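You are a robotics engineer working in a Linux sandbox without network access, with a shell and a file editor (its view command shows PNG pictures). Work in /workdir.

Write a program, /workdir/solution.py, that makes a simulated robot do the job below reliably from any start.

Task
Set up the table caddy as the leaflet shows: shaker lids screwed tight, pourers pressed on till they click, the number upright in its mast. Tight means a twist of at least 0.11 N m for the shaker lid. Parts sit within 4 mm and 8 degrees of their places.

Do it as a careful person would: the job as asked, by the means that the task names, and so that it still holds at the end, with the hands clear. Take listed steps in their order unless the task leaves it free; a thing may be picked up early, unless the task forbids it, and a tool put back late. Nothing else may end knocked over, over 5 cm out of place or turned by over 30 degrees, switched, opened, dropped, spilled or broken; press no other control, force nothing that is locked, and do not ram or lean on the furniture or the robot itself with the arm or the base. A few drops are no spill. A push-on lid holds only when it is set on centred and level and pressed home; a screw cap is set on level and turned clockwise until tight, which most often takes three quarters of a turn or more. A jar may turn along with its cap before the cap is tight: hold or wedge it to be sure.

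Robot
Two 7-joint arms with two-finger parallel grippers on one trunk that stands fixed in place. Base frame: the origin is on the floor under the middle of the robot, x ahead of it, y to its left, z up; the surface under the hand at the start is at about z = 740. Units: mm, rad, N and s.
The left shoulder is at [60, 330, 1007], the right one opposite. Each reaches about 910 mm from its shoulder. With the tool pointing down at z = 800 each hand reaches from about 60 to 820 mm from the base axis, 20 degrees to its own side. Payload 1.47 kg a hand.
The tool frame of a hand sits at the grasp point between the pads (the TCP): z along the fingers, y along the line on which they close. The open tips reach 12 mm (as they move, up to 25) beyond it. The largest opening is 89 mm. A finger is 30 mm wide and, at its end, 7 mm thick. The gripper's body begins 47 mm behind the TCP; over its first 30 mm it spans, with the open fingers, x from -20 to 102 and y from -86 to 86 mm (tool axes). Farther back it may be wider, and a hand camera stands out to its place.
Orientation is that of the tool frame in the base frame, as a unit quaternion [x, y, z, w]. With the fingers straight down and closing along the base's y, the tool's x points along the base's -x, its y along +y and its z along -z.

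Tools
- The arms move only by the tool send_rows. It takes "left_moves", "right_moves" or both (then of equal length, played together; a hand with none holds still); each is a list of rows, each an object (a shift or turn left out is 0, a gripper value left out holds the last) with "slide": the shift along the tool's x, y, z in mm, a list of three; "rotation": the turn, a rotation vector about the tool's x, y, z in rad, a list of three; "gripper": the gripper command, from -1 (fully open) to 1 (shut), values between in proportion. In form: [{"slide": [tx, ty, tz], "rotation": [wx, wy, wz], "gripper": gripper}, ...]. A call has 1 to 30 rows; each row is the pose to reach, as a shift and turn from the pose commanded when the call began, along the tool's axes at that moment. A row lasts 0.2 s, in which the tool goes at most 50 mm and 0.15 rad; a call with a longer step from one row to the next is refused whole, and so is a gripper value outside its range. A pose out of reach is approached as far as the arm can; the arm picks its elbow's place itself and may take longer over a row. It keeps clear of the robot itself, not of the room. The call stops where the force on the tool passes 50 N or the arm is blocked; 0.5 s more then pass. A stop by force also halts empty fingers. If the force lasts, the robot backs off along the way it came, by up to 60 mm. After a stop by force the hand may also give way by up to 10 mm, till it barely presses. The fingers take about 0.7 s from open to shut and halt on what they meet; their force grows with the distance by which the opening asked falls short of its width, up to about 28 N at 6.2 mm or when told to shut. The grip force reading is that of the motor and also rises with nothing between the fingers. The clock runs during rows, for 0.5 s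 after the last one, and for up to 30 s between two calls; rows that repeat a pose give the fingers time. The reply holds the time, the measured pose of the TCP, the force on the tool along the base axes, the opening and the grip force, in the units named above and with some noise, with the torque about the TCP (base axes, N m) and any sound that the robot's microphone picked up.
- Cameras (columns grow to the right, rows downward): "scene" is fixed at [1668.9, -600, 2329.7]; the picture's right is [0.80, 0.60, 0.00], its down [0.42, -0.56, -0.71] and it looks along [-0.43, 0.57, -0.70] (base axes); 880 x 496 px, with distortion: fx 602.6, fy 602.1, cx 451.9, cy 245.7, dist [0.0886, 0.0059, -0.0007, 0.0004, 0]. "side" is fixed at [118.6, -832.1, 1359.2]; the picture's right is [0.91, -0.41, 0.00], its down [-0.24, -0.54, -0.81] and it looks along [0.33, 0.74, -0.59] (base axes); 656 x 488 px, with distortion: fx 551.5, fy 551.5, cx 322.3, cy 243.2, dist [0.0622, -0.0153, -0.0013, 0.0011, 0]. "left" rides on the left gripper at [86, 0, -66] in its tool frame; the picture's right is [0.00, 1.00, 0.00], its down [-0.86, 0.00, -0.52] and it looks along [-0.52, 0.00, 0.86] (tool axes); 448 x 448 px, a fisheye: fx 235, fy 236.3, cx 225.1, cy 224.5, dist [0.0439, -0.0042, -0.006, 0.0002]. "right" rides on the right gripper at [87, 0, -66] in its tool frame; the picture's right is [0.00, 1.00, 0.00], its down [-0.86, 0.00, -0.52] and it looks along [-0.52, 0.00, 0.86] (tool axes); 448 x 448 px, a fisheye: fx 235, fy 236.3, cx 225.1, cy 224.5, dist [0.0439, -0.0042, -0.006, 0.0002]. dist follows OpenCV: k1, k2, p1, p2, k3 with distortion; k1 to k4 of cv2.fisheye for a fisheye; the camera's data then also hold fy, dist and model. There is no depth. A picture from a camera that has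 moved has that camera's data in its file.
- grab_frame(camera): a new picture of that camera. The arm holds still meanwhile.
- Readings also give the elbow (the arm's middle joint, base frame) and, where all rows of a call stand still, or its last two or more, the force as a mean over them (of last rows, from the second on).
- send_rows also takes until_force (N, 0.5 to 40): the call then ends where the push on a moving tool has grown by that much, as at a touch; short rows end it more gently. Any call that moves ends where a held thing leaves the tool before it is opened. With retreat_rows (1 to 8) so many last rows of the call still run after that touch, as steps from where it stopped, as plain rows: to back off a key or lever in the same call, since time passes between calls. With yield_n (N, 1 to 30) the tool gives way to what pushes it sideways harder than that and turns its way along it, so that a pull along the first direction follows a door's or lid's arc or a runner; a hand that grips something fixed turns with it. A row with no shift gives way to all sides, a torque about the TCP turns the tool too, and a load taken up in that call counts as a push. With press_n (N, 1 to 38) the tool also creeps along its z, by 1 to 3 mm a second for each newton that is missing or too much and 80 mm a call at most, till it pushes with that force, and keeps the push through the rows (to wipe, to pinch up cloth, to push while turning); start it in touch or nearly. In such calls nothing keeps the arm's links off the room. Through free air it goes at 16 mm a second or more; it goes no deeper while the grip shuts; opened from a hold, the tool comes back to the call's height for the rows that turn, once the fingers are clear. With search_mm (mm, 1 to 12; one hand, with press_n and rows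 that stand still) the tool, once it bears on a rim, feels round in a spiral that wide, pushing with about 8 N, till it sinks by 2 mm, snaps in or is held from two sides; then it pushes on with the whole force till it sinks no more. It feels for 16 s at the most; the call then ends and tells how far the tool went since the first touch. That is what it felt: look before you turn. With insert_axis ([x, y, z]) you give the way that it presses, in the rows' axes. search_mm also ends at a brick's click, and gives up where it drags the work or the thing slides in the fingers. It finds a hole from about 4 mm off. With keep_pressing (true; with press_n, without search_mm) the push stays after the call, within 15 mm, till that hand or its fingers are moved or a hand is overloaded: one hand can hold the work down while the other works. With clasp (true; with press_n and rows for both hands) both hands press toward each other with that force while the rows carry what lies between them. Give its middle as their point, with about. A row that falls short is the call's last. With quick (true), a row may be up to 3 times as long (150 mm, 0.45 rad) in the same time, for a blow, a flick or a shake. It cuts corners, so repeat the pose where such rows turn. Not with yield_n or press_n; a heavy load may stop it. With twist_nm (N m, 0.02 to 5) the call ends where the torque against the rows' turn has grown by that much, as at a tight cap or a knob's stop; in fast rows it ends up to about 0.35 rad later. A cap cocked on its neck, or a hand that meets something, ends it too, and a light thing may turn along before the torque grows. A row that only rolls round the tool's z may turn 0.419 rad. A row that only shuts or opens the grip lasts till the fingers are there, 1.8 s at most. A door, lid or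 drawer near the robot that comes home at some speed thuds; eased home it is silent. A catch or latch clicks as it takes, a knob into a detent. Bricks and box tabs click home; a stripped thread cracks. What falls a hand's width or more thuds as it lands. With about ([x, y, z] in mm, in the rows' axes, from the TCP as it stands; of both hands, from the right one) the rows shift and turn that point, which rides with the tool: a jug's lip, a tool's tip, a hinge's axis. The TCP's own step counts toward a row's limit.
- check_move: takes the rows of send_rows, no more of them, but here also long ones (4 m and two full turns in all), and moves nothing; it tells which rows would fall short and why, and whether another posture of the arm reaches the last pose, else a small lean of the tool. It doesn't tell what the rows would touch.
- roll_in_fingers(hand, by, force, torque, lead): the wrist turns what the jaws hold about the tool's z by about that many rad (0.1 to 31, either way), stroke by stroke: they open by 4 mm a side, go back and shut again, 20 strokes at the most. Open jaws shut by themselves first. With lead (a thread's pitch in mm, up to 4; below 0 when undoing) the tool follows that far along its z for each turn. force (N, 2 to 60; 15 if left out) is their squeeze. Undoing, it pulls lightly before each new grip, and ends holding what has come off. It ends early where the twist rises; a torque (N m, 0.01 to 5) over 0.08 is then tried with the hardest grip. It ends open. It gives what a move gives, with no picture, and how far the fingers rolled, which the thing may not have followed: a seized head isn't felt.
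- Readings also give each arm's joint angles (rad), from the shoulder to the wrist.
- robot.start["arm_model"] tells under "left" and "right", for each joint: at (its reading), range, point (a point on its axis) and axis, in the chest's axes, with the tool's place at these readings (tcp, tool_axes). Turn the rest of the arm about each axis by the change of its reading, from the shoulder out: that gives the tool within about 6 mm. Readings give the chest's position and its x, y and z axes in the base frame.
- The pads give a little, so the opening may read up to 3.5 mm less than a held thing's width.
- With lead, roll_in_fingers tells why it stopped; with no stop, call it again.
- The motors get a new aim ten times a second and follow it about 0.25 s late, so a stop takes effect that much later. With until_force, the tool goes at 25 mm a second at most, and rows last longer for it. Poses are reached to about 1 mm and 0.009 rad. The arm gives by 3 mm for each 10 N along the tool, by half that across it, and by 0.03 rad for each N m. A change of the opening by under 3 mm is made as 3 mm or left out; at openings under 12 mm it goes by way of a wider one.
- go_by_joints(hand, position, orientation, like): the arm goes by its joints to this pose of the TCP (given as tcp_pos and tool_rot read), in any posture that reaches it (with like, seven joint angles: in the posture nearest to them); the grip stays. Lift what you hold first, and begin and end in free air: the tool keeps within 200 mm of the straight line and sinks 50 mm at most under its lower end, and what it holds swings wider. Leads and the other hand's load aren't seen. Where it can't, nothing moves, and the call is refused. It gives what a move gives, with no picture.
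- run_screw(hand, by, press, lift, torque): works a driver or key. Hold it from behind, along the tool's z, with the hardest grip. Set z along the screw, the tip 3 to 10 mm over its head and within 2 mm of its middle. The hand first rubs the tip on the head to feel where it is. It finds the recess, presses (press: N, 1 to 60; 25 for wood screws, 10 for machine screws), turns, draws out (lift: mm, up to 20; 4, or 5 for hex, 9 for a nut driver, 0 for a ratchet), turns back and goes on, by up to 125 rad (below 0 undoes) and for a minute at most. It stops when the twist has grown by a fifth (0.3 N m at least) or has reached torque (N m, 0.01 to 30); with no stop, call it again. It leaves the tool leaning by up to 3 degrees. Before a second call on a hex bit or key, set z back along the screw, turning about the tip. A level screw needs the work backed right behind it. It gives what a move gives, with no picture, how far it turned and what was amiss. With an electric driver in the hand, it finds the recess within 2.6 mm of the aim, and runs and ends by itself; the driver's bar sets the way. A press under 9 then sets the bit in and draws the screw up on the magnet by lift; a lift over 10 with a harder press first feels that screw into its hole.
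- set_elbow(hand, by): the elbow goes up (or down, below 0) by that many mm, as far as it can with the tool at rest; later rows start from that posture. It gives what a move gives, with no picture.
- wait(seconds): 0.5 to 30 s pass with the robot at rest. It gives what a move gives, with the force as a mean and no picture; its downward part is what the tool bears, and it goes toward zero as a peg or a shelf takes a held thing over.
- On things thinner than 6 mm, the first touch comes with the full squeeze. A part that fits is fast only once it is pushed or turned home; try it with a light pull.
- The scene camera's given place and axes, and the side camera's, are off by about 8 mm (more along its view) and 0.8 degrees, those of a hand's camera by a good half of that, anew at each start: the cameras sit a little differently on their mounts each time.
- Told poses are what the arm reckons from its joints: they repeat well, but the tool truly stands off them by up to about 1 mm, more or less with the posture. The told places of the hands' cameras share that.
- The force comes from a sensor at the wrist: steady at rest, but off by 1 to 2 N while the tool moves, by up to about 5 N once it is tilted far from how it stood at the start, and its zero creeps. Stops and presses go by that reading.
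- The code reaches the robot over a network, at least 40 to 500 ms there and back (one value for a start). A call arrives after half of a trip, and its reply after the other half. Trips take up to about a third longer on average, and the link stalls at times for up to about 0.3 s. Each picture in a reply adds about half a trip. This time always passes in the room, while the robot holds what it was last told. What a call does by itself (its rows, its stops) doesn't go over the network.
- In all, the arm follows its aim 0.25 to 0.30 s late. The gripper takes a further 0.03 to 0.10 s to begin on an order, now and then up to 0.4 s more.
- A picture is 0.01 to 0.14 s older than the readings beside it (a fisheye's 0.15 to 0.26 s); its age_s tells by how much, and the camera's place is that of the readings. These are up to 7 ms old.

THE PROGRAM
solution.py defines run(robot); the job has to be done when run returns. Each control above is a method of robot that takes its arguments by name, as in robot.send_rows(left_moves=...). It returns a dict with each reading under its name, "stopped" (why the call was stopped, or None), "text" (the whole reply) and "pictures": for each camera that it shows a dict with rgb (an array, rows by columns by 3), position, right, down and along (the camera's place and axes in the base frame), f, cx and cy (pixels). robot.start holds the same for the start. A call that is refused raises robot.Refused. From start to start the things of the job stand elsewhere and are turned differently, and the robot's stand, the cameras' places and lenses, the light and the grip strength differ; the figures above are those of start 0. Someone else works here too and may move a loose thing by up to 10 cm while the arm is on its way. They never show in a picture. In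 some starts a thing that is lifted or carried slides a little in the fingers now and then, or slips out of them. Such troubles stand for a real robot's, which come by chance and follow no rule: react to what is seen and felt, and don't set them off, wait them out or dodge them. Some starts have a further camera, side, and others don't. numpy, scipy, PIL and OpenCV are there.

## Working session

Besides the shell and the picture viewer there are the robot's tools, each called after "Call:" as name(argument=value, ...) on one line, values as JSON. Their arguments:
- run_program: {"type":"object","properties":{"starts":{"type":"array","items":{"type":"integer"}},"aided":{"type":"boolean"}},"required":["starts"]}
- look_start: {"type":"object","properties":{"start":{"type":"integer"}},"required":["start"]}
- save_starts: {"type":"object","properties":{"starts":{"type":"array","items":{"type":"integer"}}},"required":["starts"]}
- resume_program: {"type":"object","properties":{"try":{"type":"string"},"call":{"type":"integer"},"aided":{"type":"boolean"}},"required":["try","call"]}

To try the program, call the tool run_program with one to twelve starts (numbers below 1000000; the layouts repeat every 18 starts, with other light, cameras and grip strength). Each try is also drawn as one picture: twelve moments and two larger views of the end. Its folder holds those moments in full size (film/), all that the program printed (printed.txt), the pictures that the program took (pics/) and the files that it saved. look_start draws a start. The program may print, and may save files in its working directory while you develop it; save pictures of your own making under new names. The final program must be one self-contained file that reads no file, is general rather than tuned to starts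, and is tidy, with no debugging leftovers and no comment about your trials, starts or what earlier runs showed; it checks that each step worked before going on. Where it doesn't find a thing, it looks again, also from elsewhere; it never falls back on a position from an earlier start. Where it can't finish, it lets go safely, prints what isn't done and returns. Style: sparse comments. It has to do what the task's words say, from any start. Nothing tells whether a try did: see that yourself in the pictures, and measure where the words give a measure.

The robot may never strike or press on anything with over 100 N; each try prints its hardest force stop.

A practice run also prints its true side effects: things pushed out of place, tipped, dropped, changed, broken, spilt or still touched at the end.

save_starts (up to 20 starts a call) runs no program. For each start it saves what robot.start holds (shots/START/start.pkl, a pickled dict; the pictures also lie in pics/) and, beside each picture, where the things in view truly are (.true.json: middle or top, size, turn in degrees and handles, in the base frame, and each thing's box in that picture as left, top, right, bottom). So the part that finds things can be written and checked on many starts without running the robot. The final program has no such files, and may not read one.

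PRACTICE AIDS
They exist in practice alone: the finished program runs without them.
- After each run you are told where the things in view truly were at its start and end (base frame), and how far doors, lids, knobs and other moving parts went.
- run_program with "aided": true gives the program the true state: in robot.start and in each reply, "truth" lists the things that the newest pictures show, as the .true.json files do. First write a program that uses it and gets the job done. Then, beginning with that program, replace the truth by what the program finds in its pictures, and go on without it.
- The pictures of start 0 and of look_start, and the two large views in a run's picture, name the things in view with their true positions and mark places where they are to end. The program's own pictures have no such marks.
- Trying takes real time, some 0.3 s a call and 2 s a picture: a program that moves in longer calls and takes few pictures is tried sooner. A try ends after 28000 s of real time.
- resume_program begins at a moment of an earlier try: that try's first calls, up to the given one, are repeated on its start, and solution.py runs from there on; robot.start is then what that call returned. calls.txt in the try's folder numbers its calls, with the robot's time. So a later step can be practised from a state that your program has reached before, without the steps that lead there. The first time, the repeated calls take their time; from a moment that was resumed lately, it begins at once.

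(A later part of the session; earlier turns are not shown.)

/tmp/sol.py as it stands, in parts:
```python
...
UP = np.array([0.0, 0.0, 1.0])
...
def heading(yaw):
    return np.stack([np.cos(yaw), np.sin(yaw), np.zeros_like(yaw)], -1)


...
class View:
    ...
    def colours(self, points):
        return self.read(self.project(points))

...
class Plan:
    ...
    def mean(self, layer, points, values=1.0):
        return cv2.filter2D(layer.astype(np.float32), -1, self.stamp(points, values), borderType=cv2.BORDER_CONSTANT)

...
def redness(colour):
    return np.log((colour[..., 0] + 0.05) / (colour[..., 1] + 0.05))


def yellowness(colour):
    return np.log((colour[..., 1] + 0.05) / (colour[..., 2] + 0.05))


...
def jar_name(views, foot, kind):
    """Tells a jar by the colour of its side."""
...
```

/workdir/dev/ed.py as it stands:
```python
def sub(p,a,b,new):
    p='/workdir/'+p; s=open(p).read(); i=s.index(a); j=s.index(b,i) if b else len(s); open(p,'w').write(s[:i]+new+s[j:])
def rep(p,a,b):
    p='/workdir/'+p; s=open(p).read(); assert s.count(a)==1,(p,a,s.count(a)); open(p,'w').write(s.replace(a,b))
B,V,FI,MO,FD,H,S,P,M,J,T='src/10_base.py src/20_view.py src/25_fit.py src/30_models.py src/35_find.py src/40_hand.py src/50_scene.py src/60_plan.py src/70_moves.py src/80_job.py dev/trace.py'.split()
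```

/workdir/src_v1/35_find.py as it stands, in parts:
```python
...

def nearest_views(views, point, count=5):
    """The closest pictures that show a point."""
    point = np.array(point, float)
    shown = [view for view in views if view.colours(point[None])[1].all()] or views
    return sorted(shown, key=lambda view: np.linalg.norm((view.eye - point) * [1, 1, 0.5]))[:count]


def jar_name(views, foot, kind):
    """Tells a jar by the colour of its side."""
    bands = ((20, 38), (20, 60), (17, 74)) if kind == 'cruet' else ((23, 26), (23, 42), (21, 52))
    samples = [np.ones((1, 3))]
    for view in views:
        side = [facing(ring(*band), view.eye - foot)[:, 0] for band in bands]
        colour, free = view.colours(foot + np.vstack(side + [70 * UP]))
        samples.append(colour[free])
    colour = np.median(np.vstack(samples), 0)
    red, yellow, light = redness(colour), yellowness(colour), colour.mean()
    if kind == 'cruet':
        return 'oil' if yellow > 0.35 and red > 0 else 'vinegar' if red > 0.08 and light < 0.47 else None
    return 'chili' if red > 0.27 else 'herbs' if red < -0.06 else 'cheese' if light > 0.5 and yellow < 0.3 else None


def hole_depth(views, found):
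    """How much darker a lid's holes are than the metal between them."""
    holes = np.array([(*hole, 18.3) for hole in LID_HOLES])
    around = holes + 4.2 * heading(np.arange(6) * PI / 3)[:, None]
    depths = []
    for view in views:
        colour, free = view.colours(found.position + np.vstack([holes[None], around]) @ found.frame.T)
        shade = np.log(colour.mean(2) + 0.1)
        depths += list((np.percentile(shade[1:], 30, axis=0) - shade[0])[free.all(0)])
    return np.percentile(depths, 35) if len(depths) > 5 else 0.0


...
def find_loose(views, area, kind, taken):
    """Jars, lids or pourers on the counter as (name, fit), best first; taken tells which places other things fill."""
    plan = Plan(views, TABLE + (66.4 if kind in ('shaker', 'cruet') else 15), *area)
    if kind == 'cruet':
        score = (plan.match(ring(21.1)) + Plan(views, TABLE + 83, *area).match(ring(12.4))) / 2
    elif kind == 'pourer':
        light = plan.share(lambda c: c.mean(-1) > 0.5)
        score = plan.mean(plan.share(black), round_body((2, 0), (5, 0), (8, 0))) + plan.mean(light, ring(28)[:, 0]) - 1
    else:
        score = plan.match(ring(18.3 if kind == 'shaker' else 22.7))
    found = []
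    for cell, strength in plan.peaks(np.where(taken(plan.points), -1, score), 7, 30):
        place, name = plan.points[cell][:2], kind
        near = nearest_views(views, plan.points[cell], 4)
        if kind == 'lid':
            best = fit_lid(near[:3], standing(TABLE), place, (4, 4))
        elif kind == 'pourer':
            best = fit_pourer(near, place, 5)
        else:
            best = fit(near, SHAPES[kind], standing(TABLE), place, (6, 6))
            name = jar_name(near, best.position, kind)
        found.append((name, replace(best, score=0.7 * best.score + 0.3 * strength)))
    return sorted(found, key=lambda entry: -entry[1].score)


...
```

```bash
cd /workdir && cat src/60_plan.py src/70_moves.py
```

```text
# ---------------------------------------------------------------- choosing hand and grasp

YAWS = np.arange(-180, 180, 10) * DEG
JAWS = {'shaker': 66, 'cruet': 60, 'lid': 64, 'pourer': 50, 'mast': 36, 'card': 28}
HOVER = {'shaker': 55, 'cruet': 70, 'lid': 45, 'pourer': 50, 'mast': 45, 'card': 45}


@dataclass
class Goal:
    """Where a thing is to go: the place of its foot in a base's axes (or on the counter), and how it may be turned."""
    foot: np.ndarray
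    base: object = None
    turns: tuple = ()
    up: np.ndarray = field(default_factory=UP.copy)
    rise: float = 15.0
    back: float = 0.0
    sweep: int = 0

    @property
    def place(self):
        return self.base.point(*self.foot) if self.base else self.foot

    def yaws(self, hold):
        """The hand's yaws that give the thing one of its turns."""
        if not self.turns:
            return YAWS
        way = axes(0.0, self.lean(hold)) @ hold[1][:, 0 if self.up[2] > 0.7 else 2]
        return np.array(self.turns) + (self.base.yaw if self.base else 0) - np.arctan2(way[1], way[0])

    def lean(self, hold):
        up = hold[1] @ self.up
        return np.arctan2(up[0], -up[2])

    def pose(self, hold, yaw):
        yaw, lean = np.broadcast_arrays(yaw, self.lean(hold))
        return np.concatenate([self.place - axes(yaw, lean) @ hold[0], yaw[..., None], lean[..., None]], -1)

    def lookout(self, pose):
        """From where the hand sees both its load and the goal."""
        return np.concatenate([pose[..., :3] + (self.rise + self.back / 2) * UP - self.back * heading(pose[..., 3]), pose[..., 3:]], -1)


def grasp(thing, yaw, lean):
    """The tool's pose for gripping a thing; for low things the fingers' lower corners just clear the counter."""
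    point = thing.point(z=GRIP_HEIGHT[thing.kind])
    across, along = 0.0, {'shaker': 4, 'cruet': 4, 'mast': 9, 'card': 13}.get(thing.kind)
    if along is None:
        across = -7 * np.clip(lean / (25 * DEG), -1, 1)
        room = point[2] - TABLE - 1.5 - (15 - abs(across)) * abs(np.sin(lean))
        along = fingertip(WIDTHS[thing.kind]) - room / np.cos(lean)
    yaw, lean = np.broadcast_arrays(yaw, lean)
    return np.concatenate([point - axes(yaw, lean) @ [across, 0, along], yaw[..., None], lean[..., None]], -1)


def hold_of(thing, pose):
    tool = axes(*pose[3:])
    return (thing.position - pose[:3]) @ tool, tool.T @ thing.frame


def crowding(gaps):
    return np.where(gaps[..., :-1].min(-1) > 2.5, 8 * np.exp(-np.maximum(gaps[..., :-1], 0) / 6).sum(-1), np.inf)


def pick_costs(hand, poses, kind, things):
    levels = poses[:, None] + np.outer([0, 25, HOVER[kind] + 25], [0, 0, 1, 0, 0])
    return (hand.strain(levels).max(1) + crowding(hand.gaps(levels, things, JAWS[kind])).max(1)
            + np.abs(poses[:, 4]) * (1 if kind == 'pourer' else 3))


def set_costs(hand, kind, hold, goal, things):
    """Cost of each of the goal's yaws; with a sweep, of turning on clockwise from it by so many steps."""
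    poses = goal.pose(hold, goal.yaws(hold))
    levels = np.stack([poses, raised(poses, 25), raised(poses, goal.rise + 25), goal.lookout(poses)], 1)
    others = [thing for thing in things if thing is not goal.base or thing.kind in ('caddy', 'holder')]
    costs = hand.strain(levels).max(1) + crowding(hand.gaps(levels, others, WIDTHS[kind] + 13)).max(1)
    if goal.sweep:
        rolls = hand.posture(poses)[2]
        costs = np.where(np.abs(rolls - np.roll(rolls, goal.sweep)) < PI, np.max([np.roll(costs, k) for k in range(goal.sweep + 1)], 0), np.inf)
    return costs


def grasp_ways(thing, standing_up):
    """Leans and yaws at which a thing may be gripped."""
    leans = np.array([0, 8, 16, 24, 32, -8, -16]) * DEG
    if not thing.upright and standing_up:
        return [(lean * DEG, np.array([thing.yaw + PI])) for lean in (48, 55, 62)]
    if thing.upright and thing.kind not in ('mast', 'card'):
        return [(lean, YAWS) for lean in leans]
    return [(lean, np.array([thing.yaw + turn])) for lean in np.r_[leans, -24 * DEG] for turn in (0, PI)]


@dataclass
class Move:
    cost: float
    thing: Thing
    hand: Hand
    yaw: float
    lean: float
    set_yaw: float


def moves(hands, thing, goal, things):
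    """All ways of taking a thing to a goal with one grasp, the best first."""
    found = []
    for hand in hands:
        for lean, yaws in grasp_ways(thing, goal.up[2] > 0.7):
            poses = grasp(thing, yaws, lean)
            picks = pick_costs(hand, poses, thing.kind, things)
            if np.isfinite(picks).any():
                hold = hold_of(thing, poses[0])
                ends = goal.yaws(hold)
                costs = picks[:, None] + set_costs(hand, thing.kind, hold, goal, things) + 0.2 * np.abs(wrap(yaws[:, None] - ends))
                for pick in np.argsort(costs.min(1))[:9:4]:
                    found.append(Move(costs[pick].min(), thing, hand, yaws[pick], lean, ends[costs[pick].argmin()]))
    return sorted((move for move in found if np.isfinite(move.cost)), key=lambda move: move.cost)


# ---------------------------------------------------------------- looking, fetching and bringing

class Worker:
    def __init__(self, robot):
        self.hands = [Hand(robot, 'left'), Hand(robot, 'right')]
        self.scene = Scene()

    def obstacles(self, hand, *but):
        other = self.hands[hand is self.hands[0]]
        return self.scene.but(hand.held, *but) + [Thing('hand', 'hand', other.tcp, np.eye(3))]

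    def go(self, hand, pose):
        hand.travel(np.array(pose, float), self.obstacles(hand))

    def park(self, hand):
        rest = np.array([310, 450 * hand.side, 1050, 50 * DEG * hand.side, 0])
        if np.linalg.norm(hand.tcp - rest[:3]) > 30:
            self.go(hand, rest)

    def use(self, hand):
        self.park(self.hands[hand is self.hands[0]])

    def survey(self, attempt):
        """Looks over the counter with both hands, calibrates their cameras on the caddy and finds all things."""
        scout = next((hand for hand in self.hands if not hand.held), None)
        self.use(scout)
        scout.grip(OPEN)
        self.go(scout, (520, 0, 1060, 0, 10 * DEG))
        caddy = find_caddy([scout.look()], COUNTER)
        x, y = np.clip(caddy[:2], (430, -100), (640, 100))
        views, vary = [], (attempt + 1) % 3 - 1
        for hand in [hand for hand in self.hands if not hand.held]:
            self.use(hand)
            hand.grip(OPEN)
            side, out, seen = hand.side, 40 - 40 * hand.side, []
            for ahead, aside, z, yaw, lean in ((-70, y * side, 985, 0, 10), (-40, 60, 1030, -30, 15), (-40, 130 + out, 1000, -100, 10),
                                               (-30, 250 + out, 1030, 0, 20), (-40, 220 + out, 1000, 80, 10), (-80, 280 + out, 1010, 135, 0)):
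                self.go(hand, (x + ahead - 30 * abs(vary), (aside + 45 * vary) * side, z, (yaw - 15 * abs(vary)) * side * DEG, lean * DEG))
                seen.append(hand.look())
            if hand.tint is None:
                caddy = hand.calibrate(seen, caddy)
            views += seen
        caddy = fit(views, caddy_shape, standing(TABLE), find_caddy(views, COUNTER), (6, 6, 3 * DEG))
        missing = self.scene.take_stock(views, caddy, [hand.held for hand in self.hands])
        if missing:
            raise Trouble('not found: ' + ', '.join(missing))
        if self.scene.counter is None:
            self.scene.counter = cv2.convexHull(np.float32([thing.position[:2] for thing in self.scene.but(self.scene['leaflet'])]))

    def works(self, move, goal):
        """Whether the arm has a way for the whole of a move."""
        hand, thing = move.hand, move.thing
        pick = grasp(thing, move.yaw, move.lean)
        hover, hold = raised(pick, HOVER[thing.kind]), hold_of(thing, pick)
        end = goal.pose(hold, move.set_yaw)
        there = hand.routes(hand.pose, hover, self.obstacles(hand), JAWS[thing.kind], None, 22, hand.roll)
        on = hand.routes(hover, goal.lookout(end), self.obstacles(hand, thing), WIDTHS[thing.kind], load_balls(thing.kind, hold), 14)
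        return bool(there and on) and hand.can_follow(sparse(there[0]) + [pick] + sparse(on[0]) + [end])

    def choose(self, things, goal, limit=np.inf):
        found = [move for thing in things for move in moves(self.hands, thing, goal, self.scene.but(thing)) if move.cost < limit]
        for move in sorted(found, key=lambda move: move.cost)[:12]:
            self.use(move.hand)
            if self.works(move, goal):
                return move
        return None

    def stopovers(self, thing, goal):
        """Places on the counter from which a thing can be taken to its goal, as goals, the best first."""
        spots = self.scene.free_spots(thing, goal.place)
        options = []
        for spot in spots:
            for yaw in [thing.yaw] if thing.upright else np.arange(0, 360, 40) * DEG:
                turn = spin(yaw - thing.yaw)
                grip = thing.point(z=GRIP_HEIGHT[thing.kind])
                there = replace(thing, position=spot + turn @ (thing.position - [*grip[:2], TABLE]), frame=turn @ thing.frame)
                onward = moves(self.hands, there, goal, self.scene.but(thing))
                if onward:
                    stop = Goal(there.position, turns=() if thing.upright else (yaw,), up=thing.frame[2])
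                    options.append((onward[0].cost + np.linalg.norm(spot[:2] - grip[:2]) / 200, stop))
        return [stop for _, stop in sorted(options, key=lambda option: option[0])]

    def fetch(self, things, goal):
        """Picks up one of these things so that it can go to the goal, laying it elsewhere first if need be."""
        for hand in self.hands:
            if hand.held in things:
                self.use(hand)
                return Move(0, hand.held, hand, *hand.pose[3:], hand.pose[3])
        move = self.choose(things, goal, 7)
        for thing in [] if move else things:
            if thing.kind not in ('mast', 'card'):
                for stop in self.stopovers(thing, goal)[:8]:
                    first = self.choose([thing], stop, 9)
                    if first:
                        self.take(first)
                        self.put_down(first.hand, stop, first.set_yaw)
                        move = self.choose([thing], goal)
                        break
            if move:
                break
        move = move or self.choose(things, goal)
        if not move:
            raise Trouble(f'no grasp takes the {things[0].name} to its place')
        self.take(move)
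        return move

    def take(self, move):
        hand, thing, kind = move.hand, move.thing, move.thing.kind
        offset = 0.0 if thing.upright and kind not in ('mast', 'card') else 1.0
        yaw = move.yaw - offset * thing.yaw

        def pose():
            return grasp(thing, yaw + offset * thing.yaw, move.lean)

        hand.grip(JAWS[kind])
        self.go(hand, raised(pose(), HOVER[kind]))
        view = hand.look()
        if thing.base:
            self.scene.measure(thing.base, [view])
        self.scene.measure(thing, [view], 4 if thing.base else 12)
        hand.move(raised(pose(), HOVER[kind] - 12))
        if hand.line_to(pose(), 5, until_force=8) and hand.tcp[2] > pose()[2] + 2.5:
            hand.move(raised(hand.pose, HOVER[kind]))
            raise Lost(thing)
        self.scene.measure(thing, [hand.look()], 5)
        hand.call([{'gripper': 1}])
        if not -3.8 < hand.opening - WIDTHS[kind] < 2 or hand.opening < 1:
            hand.grip(JAWS[kind])
            hand.move(raised(hand.pose, HOVER[kind]))
            raise Lost(thing)
        position, frame = hold_of(thing, hand.pose)
        grip = position + GRIP_HEIGHT[kind] * frame[:, 2]
        if kind in ('mast', 'card') or not thing.upright:
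            axis = frame[:, 0 if thing.upright else 2]
            frame = Rotation.align_vectors([axis * [1, 0, 1]], [axis])[0].as_matrix() @ frame
        hand.held, hand.hold, thing.base = thing, (grip * [1, 0, 1] - GRIP_HEIGHT[kind] * frame[:, 2], frame), None
        hand.move(raised(hand.pose, 28), 12)

    def bring(self, hand, goal, yaw):
        """Carries the held thing to just above its goal; returns the goal as it was seen and the tool's pose at it."""
        kind = hand.held.kind
        for _ in range(4):
            yaws = goal.yaws(hand.hold)
            costs = set_costs(hand, kind, hand.hold, goal, self.obstacles(hand)) + np.abs(wrap(yaws - yaw))
            if not np.isfinite(costs).any():
                raise Trouble(f'the {hand.held.name} cannot be set down as it is held')
            yaw = yaws[costs.argmin()]
            planned = goal.pose(hand.hold, yaw)
            self.go(hand, goal.lookout(planned))
            view = hand.look()
            self.scene.measure_held(hand, view)
            seen = goal
            if goal.base:
                if goal.base.base:
                    self.scene.measure(goal.base.base, [view])
                seen = replace(goal, base=self.scene.sight(goal.base, view))
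            yaws = seen.yaws(hand.hold)
            pose = seen.pose(hand.hold, yaws[np.abs(wrap(yaws - yaw)).argmin()])
            if np.linalg.norm(pose[:3] - planned[:3]) < 8:
                hand.move(raised(pose, goal.rise), 15)
                return seen, pose
        raise Trouble(f'the place for the {hand.held.name} does not keep still')

    def let_go(self, hand, base):
        thing, hand.held = hand.held, None
        thing.base = base
        hand.follow([hand.pose])
        hand.grip(WIDTHS[thing.kind] + 14)
        hand.move(raised(hand.pose, HOVER[thing.kind]), 15)
        return thing

    def put_down(self, hand, goal, yaw):
        _, pose = self.bring(hand, goal, yaw)
        hand.line_to(raised(pose, -4), 2, until_force=3)
        thing = self.let_go(hand, None)
        grip = thing.point(z=GRIP_HEIGHT[thing.kind])
        thing.position, thing.frame = (standing(TABLE) if thing.upright else lying)([*grip[:2], thing.yaw])
        self.scene.measure(thing, [hand.look()])
```

```bash
cd /workdir && cat src/80_job.py
```

```text
# ---------------------------------------------------------------- the steps of the leaflet

PITCH = 4.0
TIGHT = 0.17
GIVE = np.array([0.25, 0.25, 0.35])


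def shifted(pose, shift):
    return pose + np.r_[shift, 0, 0]


class Job(Worker):
    def sink(self, hand, pose, force, by=3.0, step=2.5):
        """Lowers the held thing till it bears; returns how far above the pose it then is."""
        hand.line_to(raised(pose, -by), step, until_force=force)
        return hand.tcp[2] - pose[2]

    def feel_in(self, hand, pose):
        """Lowers the held thing into a hole, feeling round for it if it lands on the rim."""
        if self.sink(hand, pose, 4, 5) > 5:
            hand.call([{}] * 3, press_n=6, search_mm=4, insert_axis=(-UP @ hand.tool).tolist())
        return hand.tcp[2] - pose[2] < 5

    def confirm(self, hand, goal):
        """Lets go and checks in a picture that the thing sits in its place."""
        thing = self.let_go(hand, goal.base)
        thing.position, thing.frame = goal.place, goal.base.frame
        view = hand.look()
        self.scene.measure(self.scene['caddy'], [view], 6)
        if self.scene.shown(thing, [view]) < SURE[thing.kind] - 0.06:
            raise Trouble(f'the {thing.name} does not sit in its place')

    def insert(self, thing, goal):
        move = self.fetch([thing], goal)
        hand = move.hand
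        for _ in range(3):
            if self.feel_in(hand, self.bring(hand, goal, move.set_yaw)[1]):
                return self.confirm(hand, goal)
            hand.move(raised(hand.pose, 15), 8)
        raise Trouble(f'the {thing.name} does not go in')

    def seat_jar(self, name):
        self.insert(self.scene[name], Goal((*WELLS[name], 8), self.scene['caddy'], rise=36))

    def seat_mast(self, name):
        self.insert(self.scene[name], Goal((*SOCKET, 8), self.scene['caddy'], turns=(0, PI), rise=36))

    def screw_lid(self, name):
        goal = Goal((0, 0, 62), self.scene[name], rise=22, back=40, sweep=6)
        move = self.fetch(self.scene.loose('lid'), goal)
        hand = move.hand
        for _ in range(3):
            seen, pose = self.bring(hand, goal, move.set_yaw)
            rest = hand.wrench
            if 2 < self.sink(hand, pose, 4, 0, 1.5) < 9.5:
                self.tighten(hand, seen, rest)
                hand.held.fast = True
                return self.confirm(hand, goal)
            hand.move(raised(hand.pose, 15), 8)
        raise Trouble('the lid does not sit on the neck')

    def stroke_range(self, hand, goal):
        """The yaws between which the hand can turn about the lid, clockwise."""
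        costs = set_costs(hand, 'lid', hand.hold, replace(goal, sweep=0, back=0, rise=0), self.obstacles(hand, self.scene[goal.base.name]))
        here = int(np.abs(wrap(YAWS - hand.pose[3])).argmin())
        costs, rolls = np.roll(costs, -here), np.roll(hand.posture(goal.pose(hand.hold, YAWS))[2], -here)
        fine = costs <= costs[np.arange(-goal.sweep, 1)].max() + 0.8
        ahead, behind = (int(np.argmin(np.r_[[fine[k * way] and abs(rolls[k * way] - rolls[0]) < 2.6 for k in range(1, 13)], False])) for way in (-1, 1))
        ahead = max(ahead, 4)
        yaw = hand.pose[3]
        return yaw + min(behind, 14 - ahead) * 10 * DEG, yaw - ahead * 10 * DEG

    def tighten(self, hand, goal, rest):
        """Runs the lid down its thread stroke by stroke, then draws it tight."""
        lid, hold, yaw = hand.held, hand.hold, hand.pose[3]
        first, last = self.stroke_range(hand, goal)
        height, turned, snug, wedge = lid.position[2] - goal.place[2], 0.0, False, 3.0

        def helix(angle):
            return raised(goal.pose(hold, angle), max(height - PITCH * (turned + max(yaw - angle, 0)) / (2 * PI), 0))

        for _ in range(26):
            hand.call([{'gripper': 1}] + hand.rows([raised(helix(yaw), -2.5)] * 2))
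            hand.held = lid
            if snug:
                twist = self.draw_tight(hand, [helix(angle) for angle in np.arange(yaw, last, -5 * DEG)], rest, wedge)
                if twist > TIGHT and turned > PI:
                    return
                snug, wedge = twist > 0.07, min(wedge + 1.5 * (twist > 0.07), 7)
            else:
                stroke = [raised(helix(angle), -2.5) for angle in np.linspace(yaw, last, int((yaw - last) / 0.11) + 2)]
                snug = bool(hand.call(hand.rows(stroke[1:]), twist_nm=0.1)) or self.twist(hand, rest) > 0.07
            here = hand.near(helix(last + 1))[3]
            turned, yaw, hand.held = turned + yaw - here, here, None
            lid.base = self.scene[goal.base.name]
            hand.grip(WIDTHS['lid'] + 13)
            if hand.follow([helix(angle) for angle in np.linspace(yaw, first, int((first - yaw) / 0.13) + 2)]):
                raise Trouble('the hand cannot turn back')
            yaw, rest = first, hand.wrench
        raise Trouble('the lid does not get tight')

    def twist(self, hand, rest):
        """The torque against a clockwise turn, about the held thing's own axis."""
        load = hand.wrench - rest
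        return load[5] + np.cross(hand.tcp - hand.held.position, load[:3])[2] / 1000

    def draw_tight(self, hand, poses, rest, wedge):
        """Turns on in small steps while the jar is wedged in its well; returns the greatest twist."""
        across = self.scene['caddy'].frame[:, 1]
        wanted = 8 * UP - wedge * across * np.sign(across @ (hand.tcp - hand.shoulder))
        shift, twist = -2.5 * UP, 0.0
        for pose in poses[:1] * 2 + poses:
            if hand.follow([shifted(pose, shift)]):
                raise Trouble('the hand was stopped on the lid')
            twist = max(twist, self.twist(hand, rest))
            if twist > TIGHT:
                break
            shift = np.clip(shift + np.clip(GIVE * (hand.force - rest[:3] - wanted), -1.5, 1.5), [-7, -7, -5], [7, 7, 0])
        return twist

    def press_pourer(self, name):
        goal = Goal((0, 0, 94), self.scene[name], rise=30)
        move = self.fetch(self.scene.loose('pourer'), goal)
        hand = move.hand
        for _ in range(3):
            _, pose = self.bring(hand, goal, move.set_yaw)
            rest, hand.clicks = hand.force, 0
            if self.sink(hand, pose, 4, 3, 1.5) < 6 and self.press_home(hand, rest):
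                hand.held.fast = True
                return self.confirm(hand, goal)
            hand.move(raised(hand.pose, 20), 8)
        raise Trouble('the pourer does not click')

    def press_home(self, hand, rest):
        """Presses straight down, harder step by step, till it clicks."""
        start = pose = hand.pose
        for _ in range(16):
            load = hand.force - rest
            if hand.clicks or load[2] > 40 or hand.tcp[2] < start[2] - 6:
                break
            pose = shifted(pose, np.clip(GIVE * (load - 46 * UP), -2.5, 2.5))
            if hand.follow([pose]):
                break
        return hand.clicks > 0

    def slot_card(self, name):
        goal = Goal((0, 0, 128), self.scene['mast'], turns=(0, PI), rise=32)
        move = self.fetch([self.scene[name]], goal)
        hand = move.hand
        for _ in range(3):
            seen, pose = self.bring(hand, goal, move.set_yaw)
            if self.enter_slot(hand, seen, pose) and self.sink(hand, pose, 4, 3, 1.0) < 3:
                return self.confirm(hand, goal)
            hand.move(raised(hand.pose, 22), 8)
        raise Trouble('the card does not go into the slot')

    def enter_slot(self, hand, goal, pose):
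        """Dips one corner of the card into the slot, slides it to the slot's end and swings the card upright."""
        way = 1 if hand.strain(pose + [0, 0, 20, 0, 10 * DEG]) < hand.strain(pose + [0, 0, 20, 0, -10 * DEG]) else -1
        along, across = heading(pose[3]) * way, heading(pose[3] + PI / 2)
        corner = (goal.place - 30 * along - pose[:3]) @ axes(*pose[3:])

        def tipped(tilt, inset, depth, aside):
            lean = pose[4] + way * tilt * DEG
            place = goal.place + (inset - 30) * along + aside * across + (13 - depth) * UP
            return np.r_[place - axes(pose[3], lean) @ corner, pose[3], lean]

        for aside in 0, 0.8, -0.8, 1.6, -1.6:
            hand.move(tipped(10, 8, -14, aside), 10)
            hand.move(tipped(10, 8, -5, aside), 3)
            aside += (tipped(10, 8, -5, aside)[:3] - hand.tcp) @ across
            if self.sink(hand, tipped(10, 8, 5, aside), 2, 0, 0.8) < 2:
                hand.follow(between(tipped(10, 8, 5, aside), tipped(6, -1.5, 5, aside), 1.5)
                            + between(tipped(6, -1.5, 5, aside), tipped(0, -1.5, 5, aside), 0.7), until_force=4)
                return abs(hand.pose[4] - pose[4]) < 1.5 * DEG
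        return False

    def steps(self):
        """The steps still to do, in their order."""
        seated = {thing.name for thing in self.scene.things if thing.base and thing.base.kind != 'holder'}
        closed = {thing.base.name for thing in self.scene.things if thing.fast and thing.base}
        groups = (('{} shaker in its well', self.seat_jar, SHAKERS, seated), ('lid tight on the {}', self.screw_lid, SHAKERS, closed),
                  ('{} cruet in its well', self.seat_jar, CRUETS, seated), ('pourer clicked onto the {}', self.press_pourer, CRUETS, closed),
                  ('{} in its socket', self.seat_mast, ['mast'], seated), ('number {} in the mast', self.slot_card, ['card'], seated))
        return [(title.format(name), step, name) for title, step, names, done in groups for name in names if name not in done]

    def inspect(self):
        """Checks from three sides that all parts sit in the caddy."""
        caddy = self.scene['caddy']
        hand = min(self.hands, key=lambda hand: np.linalg.norm(hand.tcp - caddy.position))
        self.use(hand)
        views = []
        for aside, yaw in (-90, -40), (0, 0), (90, 40):
            self.go(hand, (min(caddy.position[0] - 40, 560), caddy.position[1] + aside, 1000, -yaw * DEG, 10 * DEG))
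            views.append(hand.look())
        self.scene.measure(caddy, views)
        for thing in self.scene.things:
            if thing.base and not self.scene.on(thing) and self.scene.shown(thing, views) < 0.3:
                raise Lost(thing)

    def recover(self):
        """Gets both hands clear and, save for the mast and the card, empty."""
        for hand in self.hands:
            if hand.held and hand.held.base:
                self.let_go(hand, hand.held.base)
            if hand.held and hand.held.kind not in ('mast', 'card'):
                thing = hand.held
                for spot in self.scene.free_spots(thing, hand.tcp):
                    goal = Goal(spot) if thing.upright else Goal(spot + 15 * UP, up=thing.frame[2])
                    if np.isfinite(set_costs(hand, thing.kind, hand.hold, goal, self.obstacles(hand))).any():
                        self.put_down(hand, goal, hand.pose[3])
                        break
            elif not hand.held and hand.tcp[2] < 950:
                hand.move(raised(hand.pose, 50), 15)

    def work(self):
        for attempt in range(4):
            try:
                self.recover()
                self.survey(attempt)
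                for _, step, name in self.steps():
                    step(name)
                self.inspect()
                break
            except Trouble as trouble:
                print('Trying again:', trouble)
        for hand in self.hands:
            self.park(hand)
        for title, _, _ in self.steps():
            print('Not done:', title)


def run(robot):
    Job(robot).work()
```

```bash
cd /workdir && cat dev/e18.py dev/ed.py dev/trace.py dev/build.py n.sh dev/f.py dev/h.py dev/t_all.py dev/data.py
```

```text
from f import *
np.set_printoptions(precision=2,suppress=True,linewidth=200)
def colour(views,foot,kind):
    radius,heights={'shaker':(24,(26,29,43,46)),'cruet':(21,(37,40,61,64))}[kind]
    middle=foot+np.mean(heights)*UP
    shown=[v for v in views if v.colours(middle[None])[1].all()] or views
    shown.sort(key=lambda v:-np.hypot(*(v.eye-middle)[:2])/np.linalg.norm(v.eye-middle)**2)
    S=[]
    for v in shown[:5]:
        a=np.arctan2(*(v.eye-foot)[1::-1])+np.linspace(-.7,.7,9)
        c,free=v.colours((foot+radius*heading(a)+np.array(heights)[:,None,None]*UP).reshape(-1,3)); S.append(c[free])
    return np.median(np.vstack(S),0)
R={}
for s in STARTS:
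    vs,T=survey(s)
    for n in('cheese shaker','chili shaker','herb shaker','oil cruet','vinegar cruet'):
        t=named(T,n)[0]; c=colour(vs,np.array([*t['centre'][:2],TABLE]),n.split()[1]); R.setdefault(n,[]).append([redness(c),yellowness(c),c.mean()])
for n,r in R.items(): r=np.array(r); print(n,r.min(0),np.median(r,0),r.max(0))
R={}
for r in('023_start0','023_start1','023_start2','024_start3'):
    L,F=load_run(r)
    for f in F:
        if f['kind'] in('shaker','cruet') and f['span'][0] in(12,5) and f['position'][2]<741 and f['span'][2]==0:
            c=colour([rview(L,f['view'])],f['position'],f['kind']); R.setdefault(f['name'],[]).append([redness(c),yellowness(c),c.mean()])
for n,r in R.items(): r=np.array(r); print(n,len(r),r.min(0),np.median(r,0),r.max(0))
def sub(p,a,b,new):
    p='/workdir/'+p; s=open(p).read(); i=s.index(a); j=s.index(b,i) if b else len(s); open(p,'w').write(s[:i]+new+s[j:])
def rep(p,a,b):
    p='/workdir/'+p; s=open(p).read(); assert s.count(a)==1,(p,a,s.count(a)); open(p,'w').write(s.replace(a,b))
B,V,FI,MO,FD,H,S,P,M,J,T='src/10_base.py src/20_view.py src/25_fit.py src/30_models.py src/35_find.py src/40_hand.py src/50_scene.py src/60_plan.py src/70_moves.py src/80_job.py dev/trace.py'.split()
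import pickle as _pk, time as _time, traceback as _tb, copy as _cp
np.set_printoptions(precision=1,suppress=True,linewidth=200)
_LOG=[]; _FITS=[]; _F=open('notes.txt','w'); _S={'truth':None,'calls':0,'clock':0}
def note(*a): print(f"[{_S['calls']} {_S['clock']:.0f}s]",*a,file=_F,flush=True)
class _Proxy:
    def __init__(s,r): s._r=r; s.start=r.start; s.Refused=r.Refused
    def __getattr__(s,n):
        def f(**k):
            try: r=getattr(s._r,n)(**k)
            except s.Refused as e: note('REFUSED',n,str(e)[:200]); raise
            _S['calls']+=1; _S['clock']=r.get('clock',_S['clock'])
            if n=='grab_frame': _S['pic']=r['pictures'][k['camera']]; _S['truth']=r.get('truth')
            elif n=='check_move':
                if 'fall short' in r['text']: note('  check:',r['text'][:260].replace('\n',' '))
            else:
                h='left' if 'left_moves' in k or k.get('hand')=='left' else 'right'; rows=k.get(h+'_moves',[])
                o={a:(np.round(b,2).tolist() if a!='keep_pressing' else b) for a,b in k.items() if not a.endswith('_moves') and a not in('insert_axis','hand')}
                if rows and 'gripper' in rows[0]: o['g']=round(rows[0]['gripper'],2)
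                x={a:b for a,b in r.items() if a=='heard' or 'out of reach' in a or 'went since' in a}
                R=Rotation.from_quat(r[h+'_tool_rot']).as_matrix()
                note('   >',h[0],len(rows),o or '',np.array(r[h+'_tcp_pos']),'%.1f %.1f'%(np.degrees(np.arctan2(R[0,1],-R[1,1])),np.degrees(np.arctan2(R[2,0],-R[2,2]))),'F',r[h+'_ft_force'],'Tz',r[h+'_wrist_torque'][2],'w',r[h+'_grip_width'],'j67',r[h+'_joint angles'][5:],(r['stopped'] or '').split('):')[-1][:60],x or '')
            return r
        return f
def _wrap(cls,name,after=None,before=None):
    f=getattr(cls,name) if cls else globals()[name]
    def g(*a,**k):
        if before: before(*a,**k)
        r=f(*a,**k)
        if after: after(r,*a,**k)
        return r
    setattr(cls,name,g) if cls else globals().__setitem__(name,g)
def _look(v,h):
    v.index=len(_LOG); v.truth=_S['truth']; note('  look',v.index)
    _LOG.append(dict(cam=h.name,tag=_S.get('tag',''),pic=_S['pic'],state={k:x for k,x in h.reply.items() if k not in('pictures','truth','text')},truth=_S['truth'],mount=h.mount.copy(),white=v.white))
_NM={'caddy':'table caddy','holder':'number holder','mast':'number mast','card':'table number card','lid':'shaker lid','herbs':'herb shaker'}
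def _err(thing,pos,fr,T):
    n=_NM.get(thing.name,thing.name if thing.kind=='pourer' else thing.name+' '+thing.kind); c=[t for t in T or [] if t['name']==n]
    if not c or thing.kind=='leaflet': return ''
    mid=pos+fr[:,2]*SOLIDS[thing.kind][-1][4]/2; t=min(c,key=lambda t:np.linalg.norm(mid-t['centre']))
    return f"err {mid-t['centre']} tilt {np.degrees(np.arccos(min(1,fr[2,2]))):.1f}/{t['tilt']}"
def _track(r,sc,thing,views,span,yaw=0.,start=None):
    v=views[-1]; _FITS.append(dict(view=v.index,views=[w.index for w in views],kind=thing.kind,name=thing.name,position=r.position,frame=r.frame,score=r.score,span=span,yaw=yaw,start=(thing.position,thing.frame),things=[(t.name,t.kind,t.position,t.frame) for t in sc.things if t is not thing]))
    note('  fit',len(_FITS)-1,thing.name,'v',v.index,span,'score %.2f seen %.2f'%(r.score,r.seen),'d',(r.position-thing.position)@spin(yaw),_err(thing,r.position,r.frame,v.truth))
_wrap(Hand,'look',_look); _wrap(Scene,'track',_track)
_wrap(None,'calibrate',lambda r,*a:note('calibrate',r[0],r[1],np.round(r[2],2).tolist()))
_wrap(Scene,'take_stock',lambda r,sc,views,c,h:note('stock',r,[(t.name,t.position.round().tolist()) for t in sc.things]))
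_wrap(Worker,'take',None,lambda s,m:note('TAKE',m.thing.name,m.hand.name,'cost %.1f yaw %.0f lean %.0f set %.0f'%(m.cost,*np.degrees([m.yaw,m.lean,m.set_yaw]))))
_wrap(Worker,'works',lambda r,s,m,g:r or note('  no way',m.thing.name,m.hand.name,'cost %.1f yaw %.0f lean %.0f set %.0f'%(m.cost,*np.degrees([m.yaw,m.lean,m.set_yaw]))))
for _n in('seat_jar','screw_lid','press_pourer','seat_mast','slot_card','put_down','bring','tighten','confirm','enter_slot','inspect','draw_tight','press_home','recover','stopovers'):
    if hasattr(Job,_n): _wrap(Job,_n,None,lambda s,*a,_n=_n,**k:(note('==',_n,*[x if isinstance(x,str) else getattr(x,'name','') for x in a]),_S.update(tag=_n)))
_wrap(Job,'twist',lambda r,*a:note('  twist %.3f'%r))
def _tinit(s,*a): Exception.__init__(s,*a); note('TROUBLE',type(s).__name__,getattr(a[0],'name',a[0]) if a else '')
Trouble.__init__=_tinit
_run=run
def run(robot):
    t=_time.time()
    try: _run(_Proxy(robot))
    except Exception: note(_tb.format_exc()); print('EXC',_tb.format_exc()[-300:])
    finally: note('end real %.0f'%(_time.time()-t)); _pk.dump(_LOG,open('log.pkl','wb')); _pk.dump(_FITS,open('fits.pkl','wb'))
import glob,sys
def source(extra=(),upto='99'):
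    return ''.join(open(f).read() for f in sorted(glob.glob('/workdir/src/*.py')) if f.split('/')[-1][:2]<=upto)+''.join('\n'+open(f).read() for f in extra)
if __name__=='__main__':
    open('/workdir/solution.py','w').write(source(sys.argv[1:]))
#!/bin/bash
# n.sh RUN [from [to]] : brief notes; with from: all lines of these calls
for d in /workdir/runs/$1*; do echo "--- $d"
if [ -z "$2" ]; then grep -E "==|TAKE|TROUBLE|calibrate|Error|no way|REFUSED|end real|stock" $d/notes.txt | grep -vE "== (bring|confirm)" | cut -c1-150
else awk -v a=$2 -v b=${3:-99999} '{n=substr($1,2)+0; if(n>=a&&n<=b)print}' $d/notes.txt | sed 's/the force on the tool changed by as much as was asked.*/FORCE/; s/  */ /g' | cut -c1-230; fi; done
from h import *
def rdir(r): return sorted(glob.glob(f'/workdir/runs/{r}*'))[0]
def load_run(r):
    d=rdir(r); L=pickle.load(open(d+'/log.pkl','rb')); F=pickle.load(open(d+'/fits.pkl','rb')); return L,F
def rview(L,i):
    e=L[i]; v=mkview(e,{e['cam']:e['mount']}); v.white=e['white']; v.index=i; return v
def scene_of(f):
    sc=Scene(); sc.things=[Thing(*t) for t in f['things']]; t=Thing(f['name'],f['kind'],*f['start']); sc.things.append(t); return sc,t
def showfit(L,f,size=200,zoom=2,raw=False,pos=None,fr=None):
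    v=rview(L,f['view']); pos=f['position'] if pos is None else pos; fr=f['frame'] if fr is None else fr
    e=placed(SHAPES[f['kind']]((v.eye-pos)@fr),pos,fr); sc,t=scene_of(f); ok=~sc.hidden(t)(e[:,0],v)&v.colours(e[:,0])[1]
    return crop(v,e[:,0].mean(0),size,zoom,[] if raw else [(e[ok,0],(255,0,255)),(e[~ok,0],(0,160,255))])
if __name__=='__main__':
    r,size,zoom,cols,*idx=sys.argv[1:]; L,F=load_run(r); ims=[]
    for i in idx:
        raw=i.endswith('r'); k=int(i.rstrip('r')); ims.append(label(showfit(L,F[k],int(size),int(zoom),raw),f"{k} {F[k]['name']} {F[k]['score']:.2f}"))
    mont(ims,int(cols))
import sys,time,pickle,glob
sys.path.insert(0,'/workdir/dev')
from build import source
from data import *
open('/tmp/sol.py','w').write(source()); sys.path.insert(0,'/tmp')
from sol import *
import sol
def mkview(e,mount=None):
    h=e['cam']; s=e['state']
    v=View(e['pic'],np.array(s[h+'_tcp_pos'],float),Rotation.from_quat(s[h+'_tool_rot']).as_matrix(),s[h+'_grip_width'],np.zeros(6) if mount is None else mount[h]); v.hand=h; v.tag=e['tag']; v.truth=e.get('truth')
    return v
def rload(r): return pickle.load(open(glob.glob(f'/workdir/runs/{r}*')[0]+'/log.pkl','rb'))
def whiten(vs):
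    for h in('left','right'):
        g=[v for v in vs if v.hand==h]
        if not g: continue
        c=np.vstack([v.counter_colours() for v in g]); tint=np.median(c/c.mean(1,keepdims=True),0)
        for v in g: v.balance(tint)
def mont(ims,cols,name='a',scale=1):
    ims=[np.clip(i,0,255).astype(np.uint8) for i in ims]; ims=[np.dstack([i]*3) if i.ndim==2 else i for i in ims]
    H=max(i.shape[0] for i in ims);W=max(i.shape[1] for i in ims)
    ims=[cv2.copyMakeBorder(np.ascontiguousarray(i),0,H-i.shape[0]+2,0,W-i.shape[1]+2,cv2.BORDER_CONSTANT) for i in ims]
    while len(ims)%cols: ims.append(np.zeros_like(ims[0]))
    im=np.vstack([np.hstack(ims[i:i+cols]) for i in range(0,len(ims),cols)])
    if scale!=1: im=cv2.resize(im,None,fx=scale,fy=scale,interpolation=cv2.INTER_AREA if scale<1 else cv2.INTER_CUBIC)
    cv2.imwrite(f'/workdir/v/{name}.png',im[...,::-1])
def top(a): return np.ascontiguousarray(a.swapaxes(0,1)[::-1,::-1])
def label(im,t):
    im=np.ascontiguousarray(np.clip(im,0,255).astype(np.uint8)); cv2.putText(im,str(t),(3,12),0,.45,(0,255,255),1); return im
def survey(s):
    M=pickle.load(open('/workdir/dev/mounts.pkl','rb'))[s]; L=load(s); vs=[mkview(e,M) for e in L[2:]]; whiten(vs); return vs,truth(L)
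def crop(v,P,size=50,zoom=4,draw=()):
    c=v.project(np.array(P,float)); A=np.array([[zoom,0,size*zoom/2-zoom*c[0]],[0,zoom,size*zoom/2-zoom*c[1]]])
    im=np.clip(cv2.warpAffine(v.rgb/v.white*165,A,(size*zoom,size*zoom),flags=cv2.INTER_CUBIC),0,255).astype(np.uint8)
    for pts,col in draw:
        for u in v.project(pts)@A[:,:2].T+A[:,2]: cv2.circle(im,(int(u[0]*8),int(u[1]*8)),8,col,-1,cv2.LINE_AA,3)
    return im[::-1,::-1]
def gn(views,outline,p,scale,wi=(4,3,2,2,1.5,1.5,1.5,1.5),damp=.3):
    p=np.array(p,float); scale=np.array(scale,float)
    for w in wi:
        J=[];O=[];Wt=[]
        for v in views:
            e,seen=outline(p,v); t=Trace(v,e,7); o,wt=t.nearest(w); wt=wt*seen
            J.append(np.stack([((v.project(outline(p+d,v)[0][:,0])-t.at)*t.normal).sum(1)*100 for d in np.diag(scale/100)],1)); O.append(o); Wt.append(wt)
        J=np.vstack(J);O=np.hstack(O);Wt=np.hstack(Wt); p+=scale*np.linalg.solve(J.T*Wt@J+damp*np.eye(len(p)),J.T*Wt@O)
    return p,np.sqrt((Wt*O**2).sum()/Wt.sum())
def views0(r,idx):
    M=pickle.load(open('/workdir/dev/mounts_ba.pkl','rb'))[0]; L=rload(r); vs=[mkview(L[i],M) for i in idx]
    for v in vs: v.balance(np.float32([174,148,119.5] if v.hand=='left' else [151,124,100]))
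    return vs
def shown(v,o,P,size=130,zoom=3):
    e,seen=o; return crop(v,P,size,zoom,[(e[seen,0],(255,0,255))])
def rg(r,z,n,whole,pos,eye,c=(0,0),F=np.eye(3)):
    a=np.linspace(0,2*PI,n,endpoint=False); e=np.stack([np.array([*c,z])+r*heading(a),heading(a+PI/2)],1); f=facing(e,(eye-pos)@F); return placed(e,pos,F),(f if whole>0 else ~f if whole<0 else f|True)
cat=lambda parts:(np.vstack([a for a,b in parts]),np.hstack([b for a,b in parts]))
def drawn(v,shape,pos,F,size=130,zoom=3,c=None):
    e=placed(shape((v.eye-pos)@F),pos,F); return crop(v,e[:,0].mean(0) if c is None else c,size,zoom,[(e[:,0],(255,0,255))])
from h import *
AREA=((190,-700),(980,480))
for s in (list(map(int,sys.argv[1:])) or STARTS):
    vs,T=survey(s); t0=time.time(); o=f'{s:2d}'
    def err(n,xy):
        return min(np.linalg.norm(xy-np.array(t['centre'][:2])) for t in named(T,n))
    c=fit(vs,caddy_shape,standing(TABLE),find_caddy(vs,AREA),(6,6,3*DEG)); o+=' cad %.1f/%.2f'%(err('table caddy',c.values[:2]),c.score)
    h=find_holder(vs,AREA,True); ht=named(T,'number holder')[0]; o+=' hold %.1f %.1f°/%.2f'%(err('number holder',h.values[:2]),np.degrees(wrap(h.values[2]-np.radians(ht['yaw']))),h.score)
    for n,k,d in(('number mast','mast',-45),('table number card','card',40)):
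        p=h.position+d*h.frame[:,0]; f=fit(nearest_views(vs,p+[0,0,60],4),SHAPES[k],standing(HOLDER_FLOOR),[*p[:2],h.values[2]],(5,5,4*DEG)); o+=' %s %.1f/%.2f'%(k,err(n,f.values[:2]),f.score)
    l=find_leaflet(vs,((480,-400),(1000,450))); o+=' leaf %.0f/%.2f'%(err('caddy leaflet',l.values[:2]+95*heading(l.values[2]+PI/2)[:2]),l.score)
    things=[Thing('','caddy',c.position,c.frame),Thing('','holder',h.position,h.frame),Thing('','leaflet',l.position,l.frame)]
    taken=lambda P:np.min([t.distance(P*[1,1,0]+[0,0,750]) for t in things],0)<8
    for k,n in(('shaker',3),('cruet',2),('lid',3),('pourer',2)):
        F=[x for x in find_loose(vs,AREA,k,taken) if x[0]]; o+=' | '
        for nm,f in F[:n]:
            tn={'herbs':'herb shaker','lid':'shaker lid','pourer':'pourer'}.get(nm,nm+' '+k); e=err(tn,(f.position+(21*f.frame[:,2] if k=='pourer' else 0))[:2]); o+='%s%.2f '%('' if e<3 else f'!!{nm}{e:.0f}:',f.score); things.append(Thing(nm,k,f.position,f.frame))
        o+='(%.2f)'%(F[n][1].score if len(F)>n else 0)
    print(o,'%.0fs'%(time.time()-t0),flush=True)
import pickle,glob,numpy as np
from plot_layouts import things
np.set_printoptions(precision=2,suppress=True,linewidth=200)
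STARTS=[0,1,2,3,4,5,6,7,8,9,10,29,12,13,14,15,16,17]
def load(s):
    f=glob.glob(f'/workdir/runs/019_start{s}/log.pkl')+glob.glob(f'/workdir/runs/020_start{s}/log.pkl')
    return pickle.load(open(f[0],'rb'))
def truth(L):
    seen={}
    for e in L:
        for t in e['truth'] or []: seen[(t['name'],tuple(t['centre']))]=t
    return list(seen.values())
def named(T,n): return [t for t in T if t['name']==n]
```

View /workdir/start0/pics/000_side.png

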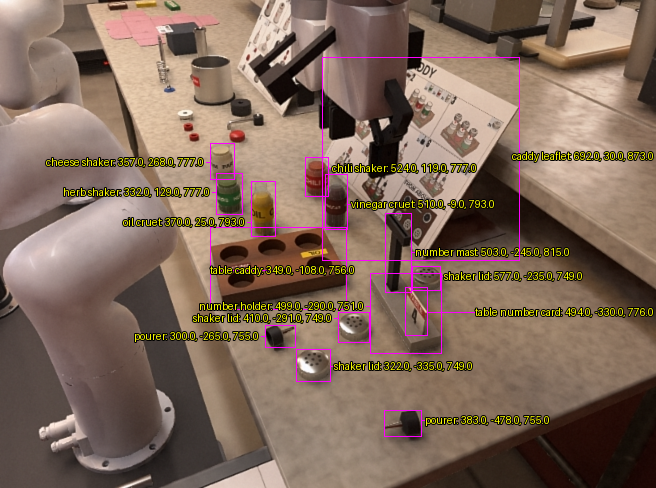

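```bash
cd /workdir/dev && cat > /tmp/e.py <<'EOF'
from ed import *
sub(FD,'def jar_name','def hole_depth','''def jar_name(views, foot, kind):
    """Tells a jar by the colour of its label, in the pictures that face it best."""
    radius, heights = {'shaker': (24, (26, 29, 43, 46)), 'cruet': (21, (37, 40, 61, 64))}[kind]
    middle = foot + np.mean(heights) * UP

    def size(view):
        return np.hypot(*(view.eye - middle)[:2]) / np.linalg.norm(view.eye - middle) ** 2

    samples = [np.zeros((1, 3))]
    for view in sorted(showing(views, middle), key=size)[-5:]:
        near_side = radius * heading(np.arctan2(*(view.eye - foot)[1::-1]) + np.linspace(-0.7, 0.7, 9))
        colour, free = view.colours(np.vstack([foot + near_side + z * UP for z in heights]))
        samples.append(colour[free])
    colour = np.median(np.vstack(samples), 0)
    red, yellow, light = redness(colour), yellowness(colour), colour.mean()
    if kind == 'cruet':
        return 'oil' if yellow > 0.6 else 'vinegar' if red > 0.25 and light < 0.42 else None
    return 'chili' if red > 0.4 else 'herbs' if red < -0.16 else 'cheese' if light > 0.36 and yellow < 0.3 else None


''')
sub(FD,'def nearest_views','def jar_name','''def showing(views, point):
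    return [view for view in views if view.colours(point[None])[1].all()] or views


def nearest_views(views, point, count=5):
    point = np.array(point, float)
    return sorted(showing(views, point), key=lambda view: np.linalg.norm((view.eye - point) * [1, 1, 0.5]))[:count]


''')
rep(FD,"name = jar_name(near, best.position, kind)","name = jar_name(views, best.position, kind)")
EOF
PYTHONPATH=. python3 /tmp/e.py && python3 t_all.py 0 1 2 3 && cd .. && python3 dev/build.py dev/trace.py
```

```text
 0 cad 0.4/0.78 hold 1.5 -0.1°/0.57 mast 1.4/0.64 card 0.1/0.49 leaf 2/0.58 | 0.65 0.63 0.60 (0.38) | 0.62 0.60 (0.00) | 0.73 0.70 0.69 (0.24) | 0.71 0.66 (0.29) 19s
 1 cad 1.2/0.74 hold 0.5 -0.4°/0.57 mast 0.6/0.66 card 0.5/0.52 leaf 3/0.57 | 0.60 0.57 0.53 (0.31) | 0.59 0.53 (0.00) | 0.74 0.71 0.52 (0.24) | 0.76 0.68 (0.33) 18s
 2 cad 0.7/0.66 hold 2.1 -0.6°/0.44 mast 2.1/0.57 card 2.8/0.41 leaf 4/0.47 | 0.59 0.56 0.48 (0.24) | 0.52 0.42 (0.00) | 0.63 0.52 0.52 (0.20) | 0.69 0.68 (0.29) 19s
 3 cad 0.7/0.76 hold 2.0 -0.1°/0.60 mast 1.6/0.61 card 1.9/0.50 leaf 1/0.63 | 0.68 0.66 0.65 (0.27) | 0.65 0.57 (0.00) | 0.73 0.64 0.60 (0.25) | 0.76 0.75 (0.23) 17s
```

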